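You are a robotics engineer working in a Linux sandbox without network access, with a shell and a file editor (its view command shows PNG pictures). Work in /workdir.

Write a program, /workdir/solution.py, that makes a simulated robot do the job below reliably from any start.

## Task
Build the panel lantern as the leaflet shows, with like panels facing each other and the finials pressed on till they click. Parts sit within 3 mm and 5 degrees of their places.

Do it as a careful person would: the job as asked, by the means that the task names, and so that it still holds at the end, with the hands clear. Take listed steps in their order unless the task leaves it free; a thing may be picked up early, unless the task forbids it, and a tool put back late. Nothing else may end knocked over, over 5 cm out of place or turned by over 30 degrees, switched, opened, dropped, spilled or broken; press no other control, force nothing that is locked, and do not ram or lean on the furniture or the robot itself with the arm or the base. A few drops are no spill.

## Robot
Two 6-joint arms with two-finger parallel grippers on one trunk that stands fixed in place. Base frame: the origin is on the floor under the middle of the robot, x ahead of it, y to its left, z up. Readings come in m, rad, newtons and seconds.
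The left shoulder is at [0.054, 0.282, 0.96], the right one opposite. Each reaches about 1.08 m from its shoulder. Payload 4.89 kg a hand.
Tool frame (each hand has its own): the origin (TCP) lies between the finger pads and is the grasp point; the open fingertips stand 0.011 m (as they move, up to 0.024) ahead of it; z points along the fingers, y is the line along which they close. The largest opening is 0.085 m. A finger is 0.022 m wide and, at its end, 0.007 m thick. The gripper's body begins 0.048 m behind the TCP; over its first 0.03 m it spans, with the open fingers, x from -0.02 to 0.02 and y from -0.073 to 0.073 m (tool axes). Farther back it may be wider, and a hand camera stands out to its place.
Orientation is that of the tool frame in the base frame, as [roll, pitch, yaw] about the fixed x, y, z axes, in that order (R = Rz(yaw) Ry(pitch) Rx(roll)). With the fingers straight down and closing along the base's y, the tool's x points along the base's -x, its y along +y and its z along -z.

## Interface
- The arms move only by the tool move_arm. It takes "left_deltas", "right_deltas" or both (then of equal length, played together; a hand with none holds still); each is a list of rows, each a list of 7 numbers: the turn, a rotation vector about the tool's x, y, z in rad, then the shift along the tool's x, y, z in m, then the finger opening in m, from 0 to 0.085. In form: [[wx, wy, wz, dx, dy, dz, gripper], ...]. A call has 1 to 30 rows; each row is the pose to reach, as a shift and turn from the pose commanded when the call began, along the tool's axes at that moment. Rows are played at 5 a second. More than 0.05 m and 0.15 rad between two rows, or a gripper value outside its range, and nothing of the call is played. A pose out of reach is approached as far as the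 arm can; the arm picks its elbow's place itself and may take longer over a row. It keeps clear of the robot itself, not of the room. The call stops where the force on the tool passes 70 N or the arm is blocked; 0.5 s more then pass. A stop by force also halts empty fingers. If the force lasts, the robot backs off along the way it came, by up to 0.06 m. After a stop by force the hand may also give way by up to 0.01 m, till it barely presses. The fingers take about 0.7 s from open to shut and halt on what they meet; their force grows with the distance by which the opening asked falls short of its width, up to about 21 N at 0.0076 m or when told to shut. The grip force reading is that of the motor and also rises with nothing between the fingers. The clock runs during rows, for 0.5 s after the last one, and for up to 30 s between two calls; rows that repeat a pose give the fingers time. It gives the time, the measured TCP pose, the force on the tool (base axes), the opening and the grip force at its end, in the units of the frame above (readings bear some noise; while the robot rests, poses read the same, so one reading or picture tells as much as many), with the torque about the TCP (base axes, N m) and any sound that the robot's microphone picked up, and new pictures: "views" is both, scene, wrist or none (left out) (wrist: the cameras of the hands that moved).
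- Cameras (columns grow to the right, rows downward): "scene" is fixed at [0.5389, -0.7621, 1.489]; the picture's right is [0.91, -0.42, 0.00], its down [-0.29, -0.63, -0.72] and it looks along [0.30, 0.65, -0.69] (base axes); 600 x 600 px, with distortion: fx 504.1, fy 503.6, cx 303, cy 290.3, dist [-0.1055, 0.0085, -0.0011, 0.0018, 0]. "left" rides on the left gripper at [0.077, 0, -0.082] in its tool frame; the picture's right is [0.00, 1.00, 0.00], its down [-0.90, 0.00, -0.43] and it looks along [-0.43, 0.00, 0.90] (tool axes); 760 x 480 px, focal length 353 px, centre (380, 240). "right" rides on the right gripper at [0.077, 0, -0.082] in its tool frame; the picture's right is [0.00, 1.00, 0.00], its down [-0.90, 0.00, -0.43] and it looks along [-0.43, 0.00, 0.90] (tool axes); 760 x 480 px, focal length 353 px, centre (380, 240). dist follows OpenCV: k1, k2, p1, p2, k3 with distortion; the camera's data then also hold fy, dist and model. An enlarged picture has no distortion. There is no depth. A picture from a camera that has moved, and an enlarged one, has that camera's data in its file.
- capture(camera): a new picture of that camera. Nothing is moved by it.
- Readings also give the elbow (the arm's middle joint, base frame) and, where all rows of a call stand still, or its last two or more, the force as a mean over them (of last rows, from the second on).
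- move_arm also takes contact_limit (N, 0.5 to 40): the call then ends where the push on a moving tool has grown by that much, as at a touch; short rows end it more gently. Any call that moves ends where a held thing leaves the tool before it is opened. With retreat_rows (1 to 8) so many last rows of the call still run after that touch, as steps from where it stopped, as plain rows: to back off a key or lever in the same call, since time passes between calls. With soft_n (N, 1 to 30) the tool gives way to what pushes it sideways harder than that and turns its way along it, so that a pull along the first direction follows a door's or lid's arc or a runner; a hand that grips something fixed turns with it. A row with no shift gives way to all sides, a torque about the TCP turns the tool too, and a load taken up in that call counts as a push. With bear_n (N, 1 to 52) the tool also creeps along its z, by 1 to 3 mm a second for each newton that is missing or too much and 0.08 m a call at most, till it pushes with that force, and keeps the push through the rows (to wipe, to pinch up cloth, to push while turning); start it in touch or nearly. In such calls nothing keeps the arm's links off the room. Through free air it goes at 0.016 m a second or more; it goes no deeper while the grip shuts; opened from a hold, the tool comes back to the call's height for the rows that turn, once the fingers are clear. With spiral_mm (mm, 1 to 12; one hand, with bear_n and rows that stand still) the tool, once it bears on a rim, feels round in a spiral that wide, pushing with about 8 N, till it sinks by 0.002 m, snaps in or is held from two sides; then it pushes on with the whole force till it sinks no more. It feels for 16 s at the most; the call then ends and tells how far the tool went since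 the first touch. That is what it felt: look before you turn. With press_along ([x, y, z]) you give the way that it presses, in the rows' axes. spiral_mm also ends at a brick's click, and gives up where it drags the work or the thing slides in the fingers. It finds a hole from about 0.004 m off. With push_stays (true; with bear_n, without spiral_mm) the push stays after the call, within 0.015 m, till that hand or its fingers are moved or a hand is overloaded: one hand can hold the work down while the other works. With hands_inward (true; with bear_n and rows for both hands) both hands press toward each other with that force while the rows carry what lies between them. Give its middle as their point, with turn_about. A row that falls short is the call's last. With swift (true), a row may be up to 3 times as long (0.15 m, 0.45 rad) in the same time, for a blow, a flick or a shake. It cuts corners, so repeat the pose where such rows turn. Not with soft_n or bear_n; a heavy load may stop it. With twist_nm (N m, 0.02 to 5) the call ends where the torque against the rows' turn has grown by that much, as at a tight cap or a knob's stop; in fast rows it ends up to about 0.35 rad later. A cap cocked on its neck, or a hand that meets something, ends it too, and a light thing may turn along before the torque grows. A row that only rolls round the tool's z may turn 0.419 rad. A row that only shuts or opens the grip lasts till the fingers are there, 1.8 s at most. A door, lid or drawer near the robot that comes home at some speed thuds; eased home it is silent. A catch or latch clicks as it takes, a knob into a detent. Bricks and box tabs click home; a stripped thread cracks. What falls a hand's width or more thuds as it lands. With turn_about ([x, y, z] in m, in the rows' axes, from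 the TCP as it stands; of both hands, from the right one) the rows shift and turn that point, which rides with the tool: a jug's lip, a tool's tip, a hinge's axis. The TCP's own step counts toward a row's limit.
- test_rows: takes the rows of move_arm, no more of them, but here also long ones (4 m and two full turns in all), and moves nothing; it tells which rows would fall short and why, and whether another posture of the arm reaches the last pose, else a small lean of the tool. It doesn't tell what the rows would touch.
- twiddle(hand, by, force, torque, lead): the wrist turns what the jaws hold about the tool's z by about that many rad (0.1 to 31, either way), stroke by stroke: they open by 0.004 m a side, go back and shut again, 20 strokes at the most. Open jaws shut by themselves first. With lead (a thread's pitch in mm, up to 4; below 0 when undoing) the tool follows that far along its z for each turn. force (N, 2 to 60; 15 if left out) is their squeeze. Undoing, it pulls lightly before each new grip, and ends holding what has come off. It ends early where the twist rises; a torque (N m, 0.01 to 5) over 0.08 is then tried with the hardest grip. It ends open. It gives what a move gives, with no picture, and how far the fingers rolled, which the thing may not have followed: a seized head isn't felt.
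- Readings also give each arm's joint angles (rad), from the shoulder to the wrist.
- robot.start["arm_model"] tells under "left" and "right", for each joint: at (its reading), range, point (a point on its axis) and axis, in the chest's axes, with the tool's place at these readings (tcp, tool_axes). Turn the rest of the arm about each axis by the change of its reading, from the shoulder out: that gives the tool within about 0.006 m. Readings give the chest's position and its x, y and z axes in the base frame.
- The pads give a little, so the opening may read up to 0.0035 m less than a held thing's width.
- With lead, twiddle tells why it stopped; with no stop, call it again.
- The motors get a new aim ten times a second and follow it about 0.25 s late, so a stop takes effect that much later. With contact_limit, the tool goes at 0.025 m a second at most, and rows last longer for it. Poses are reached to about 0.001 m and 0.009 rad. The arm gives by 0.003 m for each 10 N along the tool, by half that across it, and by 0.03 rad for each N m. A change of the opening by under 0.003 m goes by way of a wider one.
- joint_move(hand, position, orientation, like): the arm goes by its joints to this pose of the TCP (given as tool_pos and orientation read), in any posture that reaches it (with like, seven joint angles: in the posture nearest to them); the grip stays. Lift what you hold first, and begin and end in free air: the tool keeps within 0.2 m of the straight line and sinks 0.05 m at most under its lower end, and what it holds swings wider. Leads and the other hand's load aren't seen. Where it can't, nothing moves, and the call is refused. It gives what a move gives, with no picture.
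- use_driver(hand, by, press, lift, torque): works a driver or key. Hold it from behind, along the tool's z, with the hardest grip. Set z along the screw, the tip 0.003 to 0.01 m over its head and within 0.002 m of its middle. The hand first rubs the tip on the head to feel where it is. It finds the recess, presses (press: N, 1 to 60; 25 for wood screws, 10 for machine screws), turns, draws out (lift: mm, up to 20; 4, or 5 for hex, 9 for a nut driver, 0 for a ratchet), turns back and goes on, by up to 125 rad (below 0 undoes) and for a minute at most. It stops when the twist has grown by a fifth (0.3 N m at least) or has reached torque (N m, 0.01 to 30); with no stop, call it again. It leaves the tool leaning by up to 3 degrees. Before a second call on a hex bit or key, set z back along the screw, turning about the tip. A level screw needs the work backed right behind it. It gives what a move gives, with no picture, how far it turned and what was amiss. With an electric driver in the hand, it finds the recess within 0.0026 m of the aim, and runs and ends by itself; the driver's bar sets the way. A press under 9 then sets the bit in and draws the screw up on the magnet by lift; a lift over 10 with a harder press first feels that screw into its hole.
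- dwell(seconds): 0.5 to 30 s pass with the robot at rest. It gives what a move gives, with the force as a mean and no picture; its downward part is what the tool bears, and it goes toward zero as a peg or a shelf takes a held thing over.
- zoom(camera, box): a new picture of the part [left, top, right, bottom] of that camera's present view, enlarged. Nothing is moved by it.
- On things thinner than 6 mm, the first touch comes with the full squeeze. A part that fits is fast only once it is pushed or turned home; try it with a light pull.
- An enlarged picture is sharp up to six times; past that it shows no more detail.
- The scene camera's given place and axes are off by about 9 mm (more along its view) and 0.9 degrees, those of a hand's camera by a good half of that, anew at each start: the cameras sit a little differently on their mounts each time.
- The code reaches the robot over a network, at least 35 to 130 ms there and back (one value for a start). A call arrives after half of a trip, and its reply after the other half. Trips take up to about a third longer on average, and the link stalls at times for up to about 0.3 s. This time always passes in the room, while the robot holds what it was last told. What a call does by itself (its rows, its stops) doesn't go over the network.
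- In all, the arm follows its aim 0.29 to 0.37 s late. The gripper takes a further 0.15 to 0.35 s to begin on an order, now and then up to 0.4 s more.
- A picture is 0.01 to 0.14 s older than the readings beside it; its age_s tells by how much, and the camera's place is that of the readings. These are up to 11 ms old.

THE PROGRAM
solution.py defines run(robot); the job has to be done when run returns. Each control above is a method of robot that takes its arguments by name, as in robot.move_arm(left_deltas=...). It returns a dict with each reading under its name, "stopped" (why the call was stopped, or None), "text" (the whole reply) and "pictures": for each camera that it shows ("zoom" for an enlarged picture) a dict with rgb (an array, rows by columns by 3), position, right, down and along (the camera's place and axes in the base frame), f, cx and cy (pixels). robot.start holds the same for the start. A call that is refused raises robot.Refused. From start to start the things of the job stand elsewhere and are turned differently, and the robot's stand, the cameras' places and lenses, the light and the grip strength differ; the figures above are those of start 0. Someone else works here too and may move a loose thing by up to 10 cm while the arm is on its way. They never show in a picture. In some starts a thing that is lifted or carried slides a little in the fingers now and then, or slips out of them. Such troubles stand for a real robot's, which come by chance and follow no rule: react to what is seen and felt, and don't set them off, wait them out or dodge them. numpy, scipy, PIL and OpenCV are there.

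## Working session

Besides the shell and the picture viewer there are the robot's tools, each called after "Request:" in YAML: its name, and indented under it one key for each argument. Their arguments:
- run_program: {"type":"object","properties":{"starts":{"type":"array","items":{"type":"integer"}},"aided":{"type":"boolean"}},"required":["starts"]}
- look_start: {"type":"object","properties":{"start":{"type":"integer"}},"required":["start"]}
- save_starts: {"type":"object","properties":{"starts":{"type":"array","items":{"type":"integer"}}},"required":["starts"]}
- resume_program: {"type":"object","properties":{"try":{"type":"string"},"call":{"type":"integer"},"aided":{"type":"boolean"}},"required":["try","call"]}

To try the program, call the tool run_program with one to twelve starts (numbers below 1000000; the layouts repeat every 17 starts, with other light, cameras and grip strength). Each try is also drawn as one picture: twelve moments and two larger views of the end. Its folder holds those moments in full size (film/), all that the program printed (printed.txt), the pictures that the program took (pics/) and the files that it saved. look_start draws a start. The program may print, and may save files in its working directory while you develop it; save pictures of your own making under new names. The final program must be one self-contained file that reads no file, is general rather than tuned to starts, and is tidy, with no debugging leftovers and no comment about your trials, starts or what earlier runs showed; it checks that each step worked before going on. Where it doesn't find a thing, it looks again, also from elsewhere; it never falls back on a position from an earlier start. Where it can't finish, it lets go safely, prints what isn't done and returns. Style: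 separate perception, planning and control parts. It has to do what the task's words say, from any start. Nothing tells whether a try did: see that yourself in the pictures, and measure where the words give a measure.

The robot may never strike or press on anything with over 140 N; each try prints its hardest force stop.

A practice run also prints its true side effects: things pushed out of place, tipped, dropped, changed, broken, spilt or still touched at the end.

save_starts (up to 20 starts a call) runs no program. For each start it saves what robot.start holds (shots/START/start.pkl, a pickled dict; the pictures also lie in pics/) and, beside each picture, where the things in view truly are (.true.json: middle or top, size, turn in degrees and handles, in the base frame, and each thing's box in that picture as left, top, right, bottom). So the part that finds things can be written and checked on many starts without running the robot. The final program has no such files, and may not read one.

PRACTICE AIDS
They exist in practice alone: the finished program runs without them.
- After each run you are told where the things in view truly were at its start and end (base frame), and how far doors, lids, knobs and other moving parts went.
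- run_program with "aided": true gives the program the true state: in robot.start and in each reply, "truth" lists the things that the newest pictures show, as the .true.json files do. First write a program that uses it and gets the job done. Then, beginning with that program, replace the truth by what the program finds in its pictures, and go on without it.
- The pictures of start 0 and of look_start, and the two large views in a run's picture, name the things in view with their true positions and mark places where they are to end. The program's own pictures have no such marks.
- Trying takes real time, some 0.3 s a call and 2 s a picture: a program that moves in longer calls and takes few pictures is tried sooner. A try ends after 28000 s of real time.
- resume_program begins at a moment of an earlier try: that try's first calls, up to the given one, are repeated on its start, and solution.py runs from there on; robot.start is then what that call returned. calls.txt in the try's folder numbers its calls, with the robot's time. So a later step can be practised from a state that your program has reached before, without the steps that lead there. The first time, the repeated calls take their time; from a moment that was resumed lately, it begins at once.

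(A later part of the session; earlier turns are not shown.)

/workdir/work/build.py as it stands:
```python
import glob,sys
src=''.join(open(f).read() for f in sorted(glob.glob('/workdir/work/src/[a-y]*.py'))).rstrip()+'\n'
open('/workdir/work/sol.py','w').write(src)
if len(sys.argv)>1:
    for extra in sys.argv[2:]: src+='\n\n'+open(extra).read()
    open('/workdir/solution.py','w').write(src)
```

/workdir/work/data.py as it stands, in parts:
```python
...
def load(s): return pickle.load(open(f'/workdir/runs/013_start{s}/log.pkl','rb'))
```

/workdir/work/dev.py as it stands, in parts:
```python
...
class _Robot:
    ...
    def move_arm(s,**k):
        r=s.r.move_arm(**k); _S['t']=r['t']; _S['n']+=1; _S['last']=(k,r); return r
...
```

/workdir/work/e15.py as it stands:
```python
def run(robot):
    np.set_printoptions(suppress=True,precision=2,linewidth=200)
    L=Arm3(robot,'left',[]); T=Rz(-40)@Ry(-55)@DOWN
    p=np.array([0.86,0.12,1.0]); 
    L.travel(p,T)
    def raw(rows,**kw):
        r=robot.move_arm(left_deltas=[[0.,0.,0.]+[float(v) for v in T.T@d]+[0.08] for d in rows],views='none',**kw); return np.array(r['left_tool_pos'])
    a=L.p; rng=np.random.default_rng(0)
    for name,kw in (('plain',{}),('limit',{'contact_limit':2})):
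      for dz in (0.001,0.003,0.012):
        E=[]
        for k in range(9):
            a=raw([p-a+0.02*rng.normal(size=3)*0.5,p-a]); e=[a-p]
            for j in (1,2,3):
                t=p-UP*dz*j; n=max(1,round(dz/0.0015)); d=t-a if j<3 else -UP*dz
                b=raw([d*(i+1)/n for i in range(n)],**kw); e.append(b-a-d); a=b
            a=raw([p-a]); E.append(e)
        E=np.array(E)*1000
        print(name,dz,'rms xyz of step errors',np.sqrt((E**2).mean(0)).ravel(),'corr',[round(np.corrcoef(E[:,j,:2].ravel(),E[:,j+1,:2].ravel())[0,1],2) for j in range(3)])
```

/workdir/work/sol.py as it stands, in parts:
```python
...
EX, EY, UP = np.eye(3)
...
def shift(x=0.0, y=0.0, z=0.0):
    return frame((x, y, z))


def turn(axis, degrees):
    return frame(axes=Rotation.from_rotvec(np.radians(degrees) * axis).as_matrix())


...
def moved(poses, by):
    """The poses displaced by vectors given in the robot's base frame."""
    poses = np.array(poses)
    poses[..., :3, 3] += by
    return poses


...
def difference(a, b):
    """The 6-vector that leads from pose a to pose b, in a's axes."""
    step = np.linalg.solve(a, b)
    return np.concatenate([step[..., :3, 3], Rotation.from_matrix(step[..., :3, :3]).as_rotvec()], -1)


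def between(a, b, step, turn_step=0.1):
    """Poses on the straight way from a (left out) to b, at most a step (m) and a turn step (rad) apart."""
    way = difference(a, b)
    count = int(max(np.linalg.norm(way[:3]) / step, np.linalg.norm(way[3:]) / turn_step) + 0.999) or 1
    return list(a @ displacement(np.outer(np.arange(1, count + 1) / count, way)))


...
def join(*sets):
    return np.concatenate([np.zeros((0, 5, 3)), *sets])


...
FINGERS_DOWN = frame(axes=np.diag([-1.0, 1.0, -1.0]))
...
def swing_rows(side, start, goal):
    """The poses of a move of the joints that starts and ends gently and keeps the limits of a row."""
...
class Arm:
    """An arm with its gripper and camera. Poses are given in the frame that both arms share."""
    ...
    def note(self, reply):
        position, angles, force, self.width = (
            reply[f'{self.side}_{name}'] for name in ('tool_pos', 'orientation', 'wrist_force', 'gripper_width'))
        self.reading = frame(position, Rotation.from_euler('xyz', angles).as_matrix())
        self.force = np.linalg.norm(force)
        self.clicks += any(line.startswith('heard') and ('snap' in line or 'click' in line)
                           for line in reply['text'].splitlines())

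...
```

```bash
cd /workdir/work; cat > t_dr.py <<'E'
import pickle,numpy as np
from sol import *
np.set_printoptions(precision=2,suppress=True,linewidth=200)
for s in (5,11):
    out=pickle.load(open(f'/workdir/runs/017_start{s}/out.pkl','rb'))
    print('start',s)
    for i in range(0,len(out),6):
        line=[]
        for tag,C,R,st,t,rows in out[i:i+6]:
            e=(R-C)[:3,3]*1000; a=np.degrees(np.linalg.norm(difference(C,R)[3:]))
            line.append('%5.1f %5.1f %5.1f %.2f'%(*e,a)+('S' if st else ' '))
        print(out[i][0],' | '.join(line))
E
python3 t_dr.py
```

```text
start 5
travel0   0.2   0.7   1.3 0.15  |   0.1   0.5   1.3 0.15  |   1.3   1.0   1.4 0.15  |   0.2   0.6   0.4 0.15  |  -0.0   0.5   0.9 0.15  |   1.0   0.8  -0.4 0.15 
travel1   0.1  -0.2   0.2 0.21  |   0.2  -0.2   0.2 0.21  |   0.2  -0.2   0.3 0.24  |   0.4  -1.2   0.1 0.24  |  -0.7  -0.4  -0.9 0.24  |  -0.7   0.3  -0.2 0.24 
travel3  -1.5  -0.4  -2.2 0.15  |  -1.8  -0.5  -2.0 0.15  |  -0.0  -0.3  -0.5 0.15  |  -0.0  -0.4  -0.5 0.15  |  -0.9   1.6  -0.1 0.15  |   0.7  -0.1   0.0 0.15 
travel6  -0.4   2.3   0.1 0.22  |  -0.4   2.3   0.1 0.22  |  -0.1   0.9   2.0 0.22  |   0.1  -0.0   2.1 0.22  |   0.4   1.2   0.6 0.22  |  -0.4  -0.4   0.3 0.22 
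travel0  -1.1   0.1   0.3 0.16  |  -1.1   0.1   0.4 0.14  |   0.9   1.6   0.2 0.14  |   0.0   1.3  -0.7 0.14  |  -0.1   1.1  -0.4 0.14  |  -0.8  -0.2  -0.1 0.14 
travel1  -0.0   1.0   0.5 0.22  |   0.1   0.8   0.5 0.22  |  -0.7   0.6   0.6 0.22  |  -0.8   1.5   1.0 0.22  |   0.8   1.0   0.5 0.22  |  -0.2   0.7   0.1 0.22 
travel3   0.1   1.5   0.2 0.25  |   0.1   1.5   0.2 0.27  |   0.5   0.5  -0.7 0.27  |   0.4   0.5  -0.8 0.27  |  -0.7   0.2   0.1 0.25  |   0.0   0.5   0.2 0.27 
travel6  -0.9   0.6   1.6 0.15  |  -0.9   0.6   1.6 0.15  |  -0.2   0.4   0.6 0.15  |  -0.4   0.4   0.7 0.15  |  -1.3   0.4   0.4 0.15  |   0.2  -0.3  -0.6 0.15 
travel0  -0.6   1.1  -1.2 0.26  |  -0.4   0.7  -1.2 0.18  |  -0.1   0.7  -0.4 0.18  |   0.3  -0.2  -0.7 0.18  |  -0.2   0.7  -0.2 0.18  |   0.7  -0.4   0.0 0.18 
travel1   0.2   2.0  -0.6 0.22  |   0.3   2.2  -0.6 0.22  |   0.2   2.2   0.5 0.22  |   0.8   1.3  -0.7 0.22  |  -0.3   0.0   0.4 0.22  |  -0.2   1.1  -0.5 0.22 
travel3   1.5  -0.0   0.2 0.26  |   1.4  -0.0   0.2 0.26  |   1.0   1.0   0.4 0.26  |   0.6  -0.2   0.9 0.26  |   0.1   0.1   0.2 0.26  |   0.1   0.2  -0.4 0.26 
travel6   2.7   0.4  -2.2 0.22  |   2.7   0.4  -2.2 0.22  |   1.5   0.1  -1.1 0.22  |   0.7  -0.4  -0.9 0.22  |   0.2   1.9   0.4 0.22  |  -0.4   0.3   1.0 0.22 
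travel0   0.9  -0.2  -1.0 0.26  |   0.8   0.2  -1.0 0.18  |  -0.1   0.5  -1.0 0.19  |   0.1   0.2   0.0 0.19  |   0.2  -0.8   0.0 0.19  |   0.7   0.7  -0.4 0.18 
travel1  -1.1   0.7  -0.7 0.23  |  -1.1   0.8  -0.6 0.29  |  -1.2   1.2   0.5 0.29  |   0.2   0.3  -0.7 0.29  |  -0.1   0.3  -0.8 0.29  |  -0.1   0.5   0.4 0.29 
travel3   0.9   2.0   0.0 0.22  |   0.9   2.0  -0.1 0.22  |   0.1   1.9  -0.1 0.22  |  -0.9   1.6  -0.9 0.22  |  -0.5   0.7   0.4 0.22  |  -0.8   0.8   0.9 0.22 
travel6  -1.3   0.1  -0.5 0.18  |  -1.3   0.1  -0.4 0.18  |  -0.5  -0.7  -0.3 0.18  |  -0.2  -0.2  -0.7 0.18  |   0.6   0.1   0.5 0.18  |  -0.9   0.8   0.6 0.18 
travel0   0.4  -0.4  -0.4 0.35  |   0.4  -0.2  -0.5 0.29  |   0.3  -0.2  -0.3 0.24  |   0.3  -0.5   0.8 0.24  |  -0.4   0.5   0.2 0.24  |  -0.3   0.5  -0.8 0.24 
travel1  -1.0   0.0   2.1 0.23  |  -1.0  -0.2   2.1 0.13  |  -0.2  -0.4   0.1 0.13  |   0.8   0.1   0.4 0.13  |  -0.4   0.7   0.3 0.13  |  -0.6   0.4   0.0 0.13 
travel3   1.5  -2.3  -0.4 0.19  |   1.4  -2.2  -0.4 0.11  |   0.5  -1.5  -0.6 0.11  |   0.4  -0.3   0.1 0.11  |  -0.1   0.8   0.1 0.11  |  -0.1   1.0  -0.1 0.11 
travel6  -0.7   0.0   0.7 0.10  |  -0.7   0.0   0.7 0.10  |  -0.4   0.1   0.7 0.10  |  -0.3   0.1   0.5 0.10  |   0.2   0.1  -0.1 0.10  |   0.1   0.3   0.8 0.10 
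start 11
travel0   0.5   0.4   0.4 0.15  |   0.3   0.3   0.4 0.15  |   0.3   0.3   0.1 0.15  |   0.3   0.2  -0.0 0.15  |   0.2   0.2   0.1 0.15  |  -0.1   0.1  -0.0 0.15 
travel1  -0.1   0.7   0.5 0.33  |   0.0   0.7   0.6 0.27  |   0.0   0.6   0.8 0.27  |   0.3  -0.1  -0.2 0.27  |   0.0  -0.3   0.7 0.27  |  -0.2  -0.3  -0.4 0.27 
travel3   0.1  -0.1  -0.2 0.19  |   0.1  -0.1  -0.1 0.19  |   0.2  -0.1   0.3 0.19  |   0.2  -0.1  -0.1 0.19  |  -0.0  -0.3  -0.1 0.19  |  -0.3  -0.1   0.0 0.19 
travel6  -0.6  -0.4  -0.2 0.22  |  -0.6  -0.4  -0.3 0.22  |  -0.5  -0.5   0.5 0.22  |  -0.8   0.4   0.2 0.22  |  -0.4   0.4   1.0 0.22  |  -0.4  -0.5   0.3 0.22 
travel0   0.0  -0.3   0.3 0.15  |   0.0  -0.2   0.3 0.15  |  -0.1  -0.3   0.2 0.15  |  -0.4   0.0  -0.0 0.15  |  -0.4   0.0   0.5 0.15  |  -0.3   0.1   0.4 0.15 
travel1  -0.6  -0.3   0.0 0.12  |  -0.6  -0.4   0.1 0.12  |  -0.6  -0.3  -0.1 0.12  |  -0.6  -0.3  -0.2 0.12  |  -0.8   0.2   0.2 0.12  |  -0.7   0.3   0.1 0.12 
travel3  -0.5  -0.1   0.4 0.20  |  -0.5  -0.1   0.5 0.20  |  -0.5  -0.1   0.8 0.20  |  -0.5  -0.1   0.5 0.15  |  -0.5  -0.1   0.6 0.17  |  -0.7   0.2  -0.2 0.09 
travel6  -0.3  -0.2   0.1 0.19  |  -0.3  -0.2   0.1 0.19  |  -0.3  -0.2   0.2 0.19  |  -0.4  -0.1   0.4 0.19  |   0.0   0.1   0.1 0.19  |  -0.3   0.2   0.2 0.19 
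travel0  -0.0   0.4  -0.2 0.30  |   0.1   0.3  -0.3 0.36  |   0.1   0.3   0.1 0.36  |  -0.0   0.2   0.4 0.36  |   0.2  -0.3   0.2 0.36  |  -0.0  -0.6  -0.2 0.36 
travel1  -0.4   0.1   0.2 0.17  |  -0.4   0.3   0.1 0.17  |  -0.3   0.3   0.4 0.17  |  -0.3   0.3   0.1 0.17  |   0.0   0.7  -0.0 0.17  |   0.1   0.6   0.1 0.17 
travel3   0.0  -0.6   0.0 0.10  |   0.0  -0.5   0.0 0.10  |  -0.1  -0.3   0.7 0.10  |  -0.1  -0.3   0.4 0.10  |  -0.2  -0.2   0.7 0.10  |   0.0  -0.6   0.4 0.10 
travel6  -0.9   0.8   0.6 0.33  |  -0.9   0.8   0.6 0.33  |  -0.8   0.8   0.4 0.33  |   0.2   0.3   0.5 0.33  |   0.1   0.2   0.2 0.33  |   0.0   0.2  -0.0 0.33 
travel0  -0.4  -0.5  -0.3 0.11  |  -0.5  -0.4  -0.5 0.11  |  -0.4  -0.4  -0.2 0.11  |  -0.4  -0.4   0.1 0.11  |  -0.4   0.5  -0.4 0.11  |  -0.7   0.4   0.7 0.11 
travel1  -0.1   0.8   0.2 0.13  |  -0.1   0.6  -0.0 0.23  |  -0.1   0.6   0.5 0.23  |  -0.1  -0.3   0.4 0.23  |  -0.1  -0.2   0.4 0.23  |  -0.3   0.8   0.3 0.23 
travel3   0.4  -0.3   0.8 0.04  |   0.4  -0.3   0.8 0.04  |   0.2   0.4   0.4 0.04  |   0.2   0.4   0.7 0.04  |  -0.3   0.3   0.1 0.04  |  -0.3   0.1   0.3 0.04 
travel6   0.2   0.2   0.3 0.32  |   0.2   0.2   0.3 0.32  |   0.1   0.2   0.1 0.32  |  -0.0   0.2   0.6 0.32  |  -0.0   0.2   0.2 0.32  |   0.2   0.2   0.4 0.32 
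travel0  -0.3   0.3   0.4 0.20  |  -0.4   0.3   0.4 0.24  |  -0.4   0.3   0.5 0.24  |  -0.3   0.3   0.4 0.24  |  -0.3   0.3   0.1 0.24  |  -0.1   0.2   0.1 0.19 
travel1   0.7   0.0   0.6 0.38  |   0.8   0.0   0.6 0.43  |   0.8   0.0   0.4 0.43  |  -0.3  -0.2   0.1 0.43  |   0.6   0.2   0.4 0.43  |  -0.3  -0.1   0.3 0.43 
travel3  -0.3  -0.3   1.0 0.23  |  -0.3  -0.3   1.0 0.23  |  -0.3  -0.3   0.7 0.23  |  -0.3  -0.3   0.7 0.23  |  -0.3  -0.3   0.6 0.23  |  -0.1  -0.3   0.3 0.23 
travel6  -0.3   0.7   0.2 0.27  |  -0.3   0.6   0.2 0.27  |  -0.4   0.5   0.7 0.27  |  -0.3  -0.1  -0.1 0.27  |  -0.3  -0.1   0.9 0.27  |  -0.4  -0.2   0.6 0.27 
```

```bash
cd /workdir/runs/016_start5; grep "fit [0-9]* base" log.txt | cut -c1-150 | head -40; sed -n '/install candle/,/install chimney/p' log.txt | sed "s/{'contact_limit': /L/; s/('load', array(/ld/; s/the force on the tool changed.*/touch/; s/  */ /g" | cut -c1-190
```

```text
 110.2      fit 131 base [16, 17] 0.79/141 mid [0.2 0.5 4.1] d0 [0.2 0.5 0.1] dR [-0.   0.  -0.1] tilt0.0 
 137.2    fit 133 base [18, 19] 0.76/123 mid [0.  0.5 4.1] d0 [-0.1 -0.  -0. ] dR [ 0.  -0.  -0.1] tilt0.0 
 178.3      fit 142 base [23, 24] 0.74/179 mid [-0.2  0.4  4.2] d0 [-0.2 -0.1  0.1] dR [-0.   0.   0.2] tilt0.0 
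 197.0    fit 144 base [25, 26] 0.77/156 mid [-0.4  0.2  4.3] d0 [-0.2 -0.2  0.1] dR [-0.  0. -0.] tilt0.1 
 229.3      fit 147 base [28, 29] 0.74/111 mid [-0.2  0.4  5. ] d0 [0.2 0.2 0.7] dR [-0.  -0.  -0.2] tilt0.1 
 258.1    fit 149 base [30, 31] 0.69/87 mid [-0.7  0.3  5. ] d0 [-0.5 -0.  -0. ] dR [0. 0. 0.] tilt0.0 
 280.9      fit 152 base [33, 34] 0.75/87 mid [-0.3  0.2  4.6] d0 [ 0.4 -0.1 -0.4] dR [-0.  -0.  -0.1] tilt0.0 
 301.5    fit 154 base [35, 36] 0.71/54 mid [-0.3  0.5  4.3] d0 [-0.   0.2 -0.3] dR [ 0.   0.  -0.1] tilt0.0 
 330.7      fit 157 base [38, 39] 0.82/143 mid [0.1 0.6 4.1] d0 [ 0.4  0.1 -0.2] dR [ 0.  -0.   0.4] tilt0.0 
 356.7    fit 159 base [40, 41] 0.83/122 mid [0.  0.6 4.1] d0 [-0.1 -0.  -0.1] dR [ 0. -0. -0.] tilt0.1 
 377.1      fit 162 base [43, 44] 0.80/113 mid [-0.   0.   4.4] d0 [-0.1 -0.5  0.3] dR [0.  0.  0.1] tilt0.1 
 417.5    fit 164 base [45, 46] 0.82/88 mid [0.1 0.  4.3] d0 [ 0.1 -0.  -0.1] dR [-0.  0.  0.] tilt0.1 
 442.1      fit 167 base [48, 49] 0.89/5 mid [0.4 0.2 4.4] d0 [0.3 0.2 0.1] dR [ 0.  -0.  -0.1] tilt0.1 
 459.1        fit 171 base [50, 51] 0.80/24 mid [-0.3  0.6  4.1] d0 [-0.7  0.4 -0.3] dR [ 0.  0. -0.] tilt0.1 
 475.6        fit 175 base [52, 53] 0.81/26 mid [-0.3  0.8  4. ] d0 [ 0.1  0.2 -0.1] dR [ 0.  0. -0.] tilt0.1 
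 488.1    fit 179 base [54, 55] 0.78/44 mid [0.1 1.1 4.1] d0 [0.4 0.2 0.2] dR [-0.  -0.  -0.2] tilt0.1 
 506.5      fit 182 base [57, 58] 0.77/54 mid [0.  0.5 4.3] d0 [-0.1 -0.6  0.1] dR [-0.   0.   0.2] tilt0.1 
 523.5        fit 186 base [59, 60] 0.76/50 mid [0.2 0.6 4.2] d0 [ 0.2  0.2 -0.1] dR [-0.  0. -0.] tilt0.1 
 535.8    fit 190 base [61, 62] 0.77/47 mid [0.4 0.9 4.3] d0 [0.2 0.3 0.1] dR [-0.   0.   0.3] tilt0.0 
 564.7      fit 193 base [64, 65] 0.84/40 mid [0.6 0.1 4.1] d0 [ 0.2 -0.9 -0.2] dR [-0.   0.  -0.1] tilt0.1 
 581.9        fit 197 base [66, 67] 0.84/36 mid [ 0.6 -0.1  3.9] d0 [ 0.1 -0.2 -0.2] dR [-0.   0.  -0.1] tilt0.1 
 593.7    fit 201 base [68, 69] 0.80/69 mid [0.6 0.  4.2] d0 [-0.   0.1  0.3] dR [-0.  0.  0.] tilt0.1 
 615.5      fit 204 base [71, 72] 0.75/22 mid [0.6 0.2 4.2] d0 [-0.   0.1  0. ] dR [ 0.  -0.   0.1] tilt0.1 
 632.3        fit 208 base [73, 74] 0.85/15 mid [0.3 0.  4.1] d0 [-0.3 -0.1 -0.1] dR [-0.  0. -0.] tilt0.1 
 644.6    fit 212 base [75, 76] 0.86/28 mid [0.7 0.1 4.2] d0 [0.5 0.1 0.1] dR [ 0.  0. -0.] tilt0.1 
 673.8      fit 215 base [78, 79] 0.78/20 mid [-0.5  0.2  4.1] d0 [-1.2  0.1 -0.1] dR [ 0.  -0.  -0.2] tilt0.1 
 694.8    fit 221 base [80, 81] 0.82/20 mid [-0.4  0.2  4.1] d0 [0. 0. 0.] dR [-0.  0.  0.] tilt0.1 
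 73.4 > install candle 0
 73.4 > inspect candle@[-192. -279. -2.] t0
 78.5 #29 r 6 rows [-153.9 -276. 104. ] e [-1.2 0.8 -0.1] 0.14 F [ 0. 0.7 -0.6] w85.1 sl140 
 78.5 view 13 r f843 eye [-204.4 -234.2 197.1]
 82.0 #31 r 10 rows [-136. -356. 52.8] e [-0.3 0.3 -1.9] 0.28 F [ 0.4 -0.1 -0.7] w85.1 sl124 
 82.0 view 14 r f822 eye [-167.2 -413.6 145.2]
 82.0 > identify candle
 82.0 < identify Fit 0.65 [-191.5 -278.4 -23.6]
 82.0 < inspect True
 82.0 > carry_out candle@[-191. -278. -2.] t1 left t30 c0.6 (0, 0)
 82.0 > pick candle@[-191. -278. -2.] t1 left t30 c0.6 (0, 0)
 86.0 #33 l 1 rows [-52. 65.2 72.5] e [-0.1 0. 0.3] 0.08 F [-0.3 0.2 -0.5] w56.2 sl86 
 90.3 #34 l 16 rows [-203.6 -258.7 68.3] e [-1.8 0.1 0.4] 0.34 F [ 0.2 -1.6 -0.1] w56.2 sl194 
 90.3 > confirm left candle@[-191. -278. -2.] t1
 90.3 view 15 l f860 eye [-251.2 -173. 89.1]
 90.3 fit 130 candle [15] 0.79/87 mid [-191.5 -278.2 -2.9] d0 [-0. 0. -0.8] dR [ 0.1 -0.3 0. ] tilt0.4 TRUE-fit [ 0.2 -0.3 -0.4] t0
 94.5 #36 l 15 rows [-193.3 -270.8 8.7] e [ 1.3 1.9 -0.5] 0.15 F [ 0.3 -0.1 0.3] w56.2 sl181 L4} 
 96.3 #37 l 1 rows [-193.3 -270.8 8.9] e [ 1.3 1.9 -0.3] 0.15 F [0.4 0.1 0.6] w37.5 sl181 
 98.3 #38 l 5 rows [-193.3 -270.5 30.2] e [1.3 2.2 1. ] 0.15 F [ 0.1 -0.6 -0.5] w37.5 sl182 L10} ld[-190.1, -276.2, -3.3])) 
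 98.3 > insert candle@[-190. -276. 18.] t1 left t30 c0.6 (0, 0)
 102.0 #39 l 13 rows [-1.9 6. 56.8] e [ 2.5 1.6 -1.7] 0.35 F [0.2 0.2 0.4] w37.5 sl161 ld[ 2.5, 1.5, 23.3])) 
 110.2 #41 r 30 rows [-56.2 -83.2 99.2] e [-0. 0.9 0.7] 0.28 F [0.1 0.2 0.4] w85.1 sl197 
 110.2 > measure left
 110.2 view 16 l f543 eye [-69.9 76.8 77.5]
 110.2 view 17 r f896 eye [ -45.7 -196.2 107.8]
 110.2 fit 131 base [16, 17] 0.79/141 mid [0.2 0.5 4.1] d0 [0.2 0.5 0.1] dR [-0. 0. -0.1] tilt0.0 
 110.2 fit 132 candle [16, 17] 0.56/145 mid [ 3.4 0.7 44.7] d0 [ 1.5 -0.8 -0.1] dR [ 0.3 -1.4 -0.4] tilt1.5 TRUE-fit [-0.7 -0.1 0.1] t2
 112.0 #44 l 1 rows [-5.7 6.1 59.5] e [-0.8 0.2 0.6] 0.21 F [ 0.3 0.3 -0.4] w37.5 sl161 ld[-0.7, 0.6, 25.8])) 
 112.0 > plunge left candle@[-1. 1. 47.] t0 left t30 c0.6 (0, 0) [0. 0. 0.]
 114.0 #45 l 5 rows [-4.5 6.4 45.7] e [0.4 0.5 0.8] 0.27 F [ 0.3 -0.1 0.3] w37.5 sl161 L3} ld[ 0.6, 0.9, 12. ])) 
 115.1 #46 l 1 rows [-4.5 6.5 45.8] e [0.4 0.6 0.9] 0.27 F [ 0.6 -0.5 -0.8] w37.5 sl162 ld[ 0.6, 1. , 12.1])) 
 116.5 #47 l 2 rows [-4.7 7.3 45.8] e [0.2 1.4 0.9] 0.27 F [ 0.2 -0.7 -0.2] w37.5 sl162 ld[ 0.4, 1.8, 12.1])) 
 117.8 #48 l 2 rows [-4.8 6.3 45.2] e [0.1 0.4 0.3] 0.27 F [-0.6 0.4 0.1] w37.5 sl162 ld[ 0.3, 0.8, 11.5])) 
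 120.0 #49 l 7 rows [-5.5 5.1 41.3] e [-0.6 -0.8 2.4] 0.42 F [1.1 1.1 0.8] w37.5 sl162 L2} ld[-0.5, -0.1, 7.6])) stopped in row 8 (left hand): touch
 121.2 #50 l 1 rows [-5.4 5.1 45.1] e [-0.5 -0.8 0.2] 0.42 F [ 0.1 0.3 -0.6] w37.5 sl161 ld[-0.4, -0.1, 11.4])) 
 121.2 < plunge False
 121.2 > plunge left candle@[-0. -0. 33.] t0 left t30 c0.6 (0, 0) [ 0.1 0.2 -0. ]
 122.4 #51 l 1 rows [-5.4 5.1 45. ] e [-0.6 -1. 0.1] 0.42 F [ 0. 0.8 -0.3] w37.5 sl161 L3} ld[-0.4, -0.1, 11.3])) 
 123.6 #52 l 1 rows [-5.4 5.1 45.1] e [-0.6 -1. 0.2] 0.42 F [-0.2 -0.6 -0.4] w37.5 sl161 ld[-0.4, -0.1, 11.4])) 
 124.9 #53 l 2 rows [-4.3 5.3 44.8] e [ 0.5 -0.8 -0.1] 0.42 F [ 0.2 0.4 -1.2] w37.5 sl160 ld[ 0.7, 0.1, 11.1])) 
 126.3 #54 l 2 rows [-5.6 5.9 43.6] e [-0.8 -0.2 -1.3] 0.42 F [ 0.5 -0.1 -1.2] w37.5 sl162 ld[-0.6, 0.7, 9.9])) 
 127.6 #55 l 2 rows [-4.6 5. 45.2] e [ 0.2 -1.1 0.3] 0.42 F [-0.8 -0.2 -0.4] w37.5 sl161 ld[ 0.4, -0.2, 11.5])) 
 130.0 #56 l 7 rows [-5.3 6. 39.7] e [-0.5 -0.1 0.8] 0.23 F [ 0.4 -0.4 -0.1] w37.5 sl161 L2} ld[-0.3, 0.7, 6. ])) 
 131.4 #57 l 2 rows [-5.3 5.8 35.7] e [-0.5 -0.3 -0.6] 0.23 F [-0.6 -0.1 -0.2] w37.5 sl161 L3} ld[-0.3, 0.5, 2. ])) 
 131.4 > send_home left candle@[-0. 0. 23.] t0 left t30 c0.6 (0, 0)
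 132.9 #58 l 7 rows [-5.2 5.6 35.4] e [-0.4 -0.5 5.5] 0.23 F [0.2 0.5 1.1] w37.5 sl161 L3} ld[-0.2, 0.3, 1.7])) stopped in row 5 (left hand): touch
 132.9 < send_home True
 132.9 < plunge True
 132.9 > release left 0.055999999999999994
 134.7 #59 l 1 rows [-5.2 5.6 35.4] e [-0.4 -0.5 0.1] 0.23 F [-0.3 0.1 -0.7] w55.9 sl161 
 137.2 #60 l 8 rows [-14.1 17.3 92.1] e [ 0.5 -0.4 -1.3] 0.23 F [0. 0.7 0.3] w55.9 sl169 
 137.2 view 18 l f936 eye [-82.2 87.5 114.7]
 137.2 view 19 r f1166 eye [ -45.8 -196.5 107.8]
 137.2 fit 133 base [18, 19] 0.76/123 mid [0. 0.5 4.1] d0 [-0.1 -0. -0. ] dR [ 0. -0. -0.1] tilt0.0 
 137.2 fit 134 candle [18, 19] 0.72/128 mid [-0.5 -0.1 23.1] d0 [-0.7 -0.5 1.5] dR [0.5 0.1 0. ] tilt0.4 TRUE-fit [-0.8 -0.4 -0.4] t0
 137.2 > install chimney 0
```

```bash
cd /workdir/work; cat > e17.py <<'E'
import pickle
def run(robot):
    A=Arm(robot,'left'); rng=np.random.default_rng(1); out=[]; C=A.reading
    def go(poses,tag,**o):
        nonlocal C
        while poses:
            st=difference(C,np.array(poses[:20])); rows=np.c_[st[:,3:],st[:,:3],np.full(len(st),0.0)]
            r=robot.move_arm(left_deltas=rows.tolist(),views='none',**o); A.note(r); C=poses[:20][-1]; poses=poses[20:]
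        out.append((tag,C,A.reading,r['stopped'],r['t'],rows,r['left_wrist_force']))
        return r['stopped']
    G=shift(0.75,0.2,1.0)@turn(UP,-20)@turn(EY,-30)@FINGERS_DOWN
    go(swing_rows('left',C,G),'travel')
    kinds=[(1,0.7),(1,1.5),(1,3),(1,6),(1,15),(2,1.5),(3,1),(6,1),(3,3),(10,0.3)]
    for k in range(260):
        n,s=kinds[rng.integers(len(kinds))]
        sg=-1 if C[2,3]>1.0 else 1
        lim=k%2
        go([moved(C,sg*s*0.001*(i+1)*UP) for i in range(n)],(n,s,sg,lim),**({'contact_limit':3} if lim else {}))
    G=shift(0.64,0.25,0.80)@FINGERS_DOWN
    go(swing_rows('left',C,moved(G,0.2*UP)),'travel')
    go(between(C,G,0.02),'travel')
    go([moved(G,-0.002*UP*i) for i in range(1,21)],'find',contact_limit=2)
    z0=A.reading[2,3]; C=G.copy(); C[2,3]=z0
    for k in range(30):
        H=G.copy(); H[2,3]=z0+0.004
        go([moved(H,0.004*UP),H],'above')
        go([moved(H,0.003*UP),H],'hop')
        go([moved(H,0.003*UP),H],'hop')
        st=go([moved(H,-0.001*UP*i) for i in range(1,10)],'touch',contact_limit=2+2*(k%2))
        if st: C=G.copy(); C[2,3]=A.reading[2,3]
    pickle.dump(out,open('out.pkl','wb'))
E
python3 build.py x e17.py
```

```text
(no output)
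```

Request:
run_program:
  starts: [5,3]

```text
start 5: the program ran to its end; ended at 519 s after 384 calls; force stops 0; side effects: none; picture: runs/018_start5/film.png
truly, at the start (base frame, m): battery candle middle [0.678, -0.179, 0.773], turned 141.0 degrees; opal chimney middle [0.825, -0.264, 0.789], turned 109.0 degrees; grooved post middle [0.719, 0.4, 0.835], turned -90.0 degrees; grooved post middle [0.784, 0.4, 0.835], turned -90.0 degrees; grooved post middle [0.849, 0.4, 0.835], turned -90.0 degrees; grooved post middle [0.914, 0.4, 0.835], turned -90.0 degrees; fabric panel middle [0.85, 0.29, 0.811], turned -90.0 degrees; fabric panel middle [0.718, 0.29, 0.812], turned -90.0 degrees; fabric panel middle [0.915, 0.29, 0.811], turned -90.0 degrees; fabric panel middle [0.785, 0.29, 0.811], turned -90.0 degrees; crown frame middle [0.864, -0.1, 0.769], turned -90.0 degrees; opal diffuser middle [0.932, -0.28, 0.765], turned -115.0 degrees; finial middle [0.815, 0.236, 0.764], turned 19.0 degrees; finial middle [0.651, -0.297, 0.752], turned 78.0 degrees; finial middle [0.649, -0.057, 0.752], turned -37.0 degrees; finial middle [0.804, -0.325, 0.752], turned 152.0 degrees
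truly, at the end (base frame, m): battery candle middle [0.678, -0.179, 0.773], turned 141.0 degrees; opal chimney middle [0.825, -0.264, 0.789], turned 109.0 degrees; grooved post middle [0.719, 0.4, 0.835], turned -90.0 degrees; grooved post middle [0.784, 0.4, 0.835], turned -90.0 degrees; grooved post middle [0.849, 0.4, 0.835], turned -90.0 degrees; grooved post middle [0.914, 0.4, 0.835], turned -90.0 degrees; fabric panel middle [0.85, 0.29, 0.811], turned -90.0 degrees; fabric panel middle [0.718, 0.29, 0.812], turned -90.0 degrees; fabric panel middle [0.915, 0.29, 0.811], turned -90.0 degrees; fabric panel middle [0.785, 0.29, 0.811], turned -90.0 degrees; crown frame middle [0.864, -0.1, 0.769], turned -90.0 degrees; opal diffuser middle [0.932, -0.28, 0.765], turned -115.0 degrees; finial middle [0.815, 0.236, 0.764], turned 19.0 degrees; finial middle [0.651, -0.297, 0.752], turned 78.0 degrees; finial middle [0.649, -0.057, 0.752], turned -37.0 degrees; finial middle [0.804, -0.325, 0.752], turned 152.0 degrees

start 3: the program ran to its end; ended at 538 s after 384 calls; force stops 0; side effects: none; picture: runs/018_start3/film.png
truly, at the start (base frame, m): battery candle middle [0.648, 0.114, 0.761], turned 158.0 degrees; opal chimney middle [0.646, -0.18, 0.777], turned -52.0 degrees; grooved post middle [0.719, 0.35, 0.835], turned -90.0 degrees; grooved post middle [0.784, 0.35, 0.835], turned -90.0 degrees; grooved post middle [0.849, 0.35, 0.835], turned -90.0 degrees; grooved post middle [0.914, 0.35, 0.835], turned -90.0 degrees; fabric panel middle [0.85, 0.24, 0.811], turned -90.0 degrees; fabric panel middle [0.718, 0.24, 0.812], turned -90.0 degrees; fabric panel middle [0.915, 0.24, 0.811], turned -90.0 degrees; fabric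 panel middle [0.785, 0.24, 0.811], turned -90.0 degrees; crown frame middle [0.864, -0.15, 0.769], turned -90.0 degrees; opal diffuser middle [0.891, -0.32, 0.765], turned -38.0 degrees; finial middle [0.685, 0.046, 0.764], turned 169.0 degrees; finial middle [0.684, -0.006, 0.764], turned 146.0 degrees; finial middle [0.688, -0.288, 0.764], turned 56.0 degrees; finial middle [0.733, -0.262, 0.764], turned -112.0 degrees
truly, at the end (base frame, m): battery candle middle [0.648, 0.114, 0.761], turned 158.0 degrees; opal chimney middle [0.646, -0.18, 0.777], turned -52.0 degrees; grooved post middle [0.719, 0.35, 0.835], turned -90.0 degrees; grooved post middle [0.784, 0.35, 0.835], turned -90.0 degrees; grooved post middle [0.849, 0.35, 0.835], turned -90.0 degrees; grooved post middle [0.914, 0.35, 0.835], turned -90.0 degrees; fabric panel middle [0.85, 0.24, 0.811], turned -90.0 degrees; fabric panel middle [0.718, 0.24, 0.812], turned -90.0 degrees; fabric panel middle [0.915, 0.24, 0.811], turned -90.0 degrees; fabric panel middle [0.785, 0.24, 0.811], turned -90.0 degrees; crown frame middle [0.864, -0.15, 0.769], turned -90.0 degrees; opal diffuser middle [0.891, -0.32, 0.765], turned -38.0 degrees; finial middle [0.685, 0.046, 0.764], turned 169.0 degrees; finial middle [0.684, -0.006, 0.764], turned 146.0 degrees; finial middle [0.688, -0.288, 0.764], turned 56.0 degrees; finial middle [0.733, -0.262, 0.764], turned -112.0 degrees
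```

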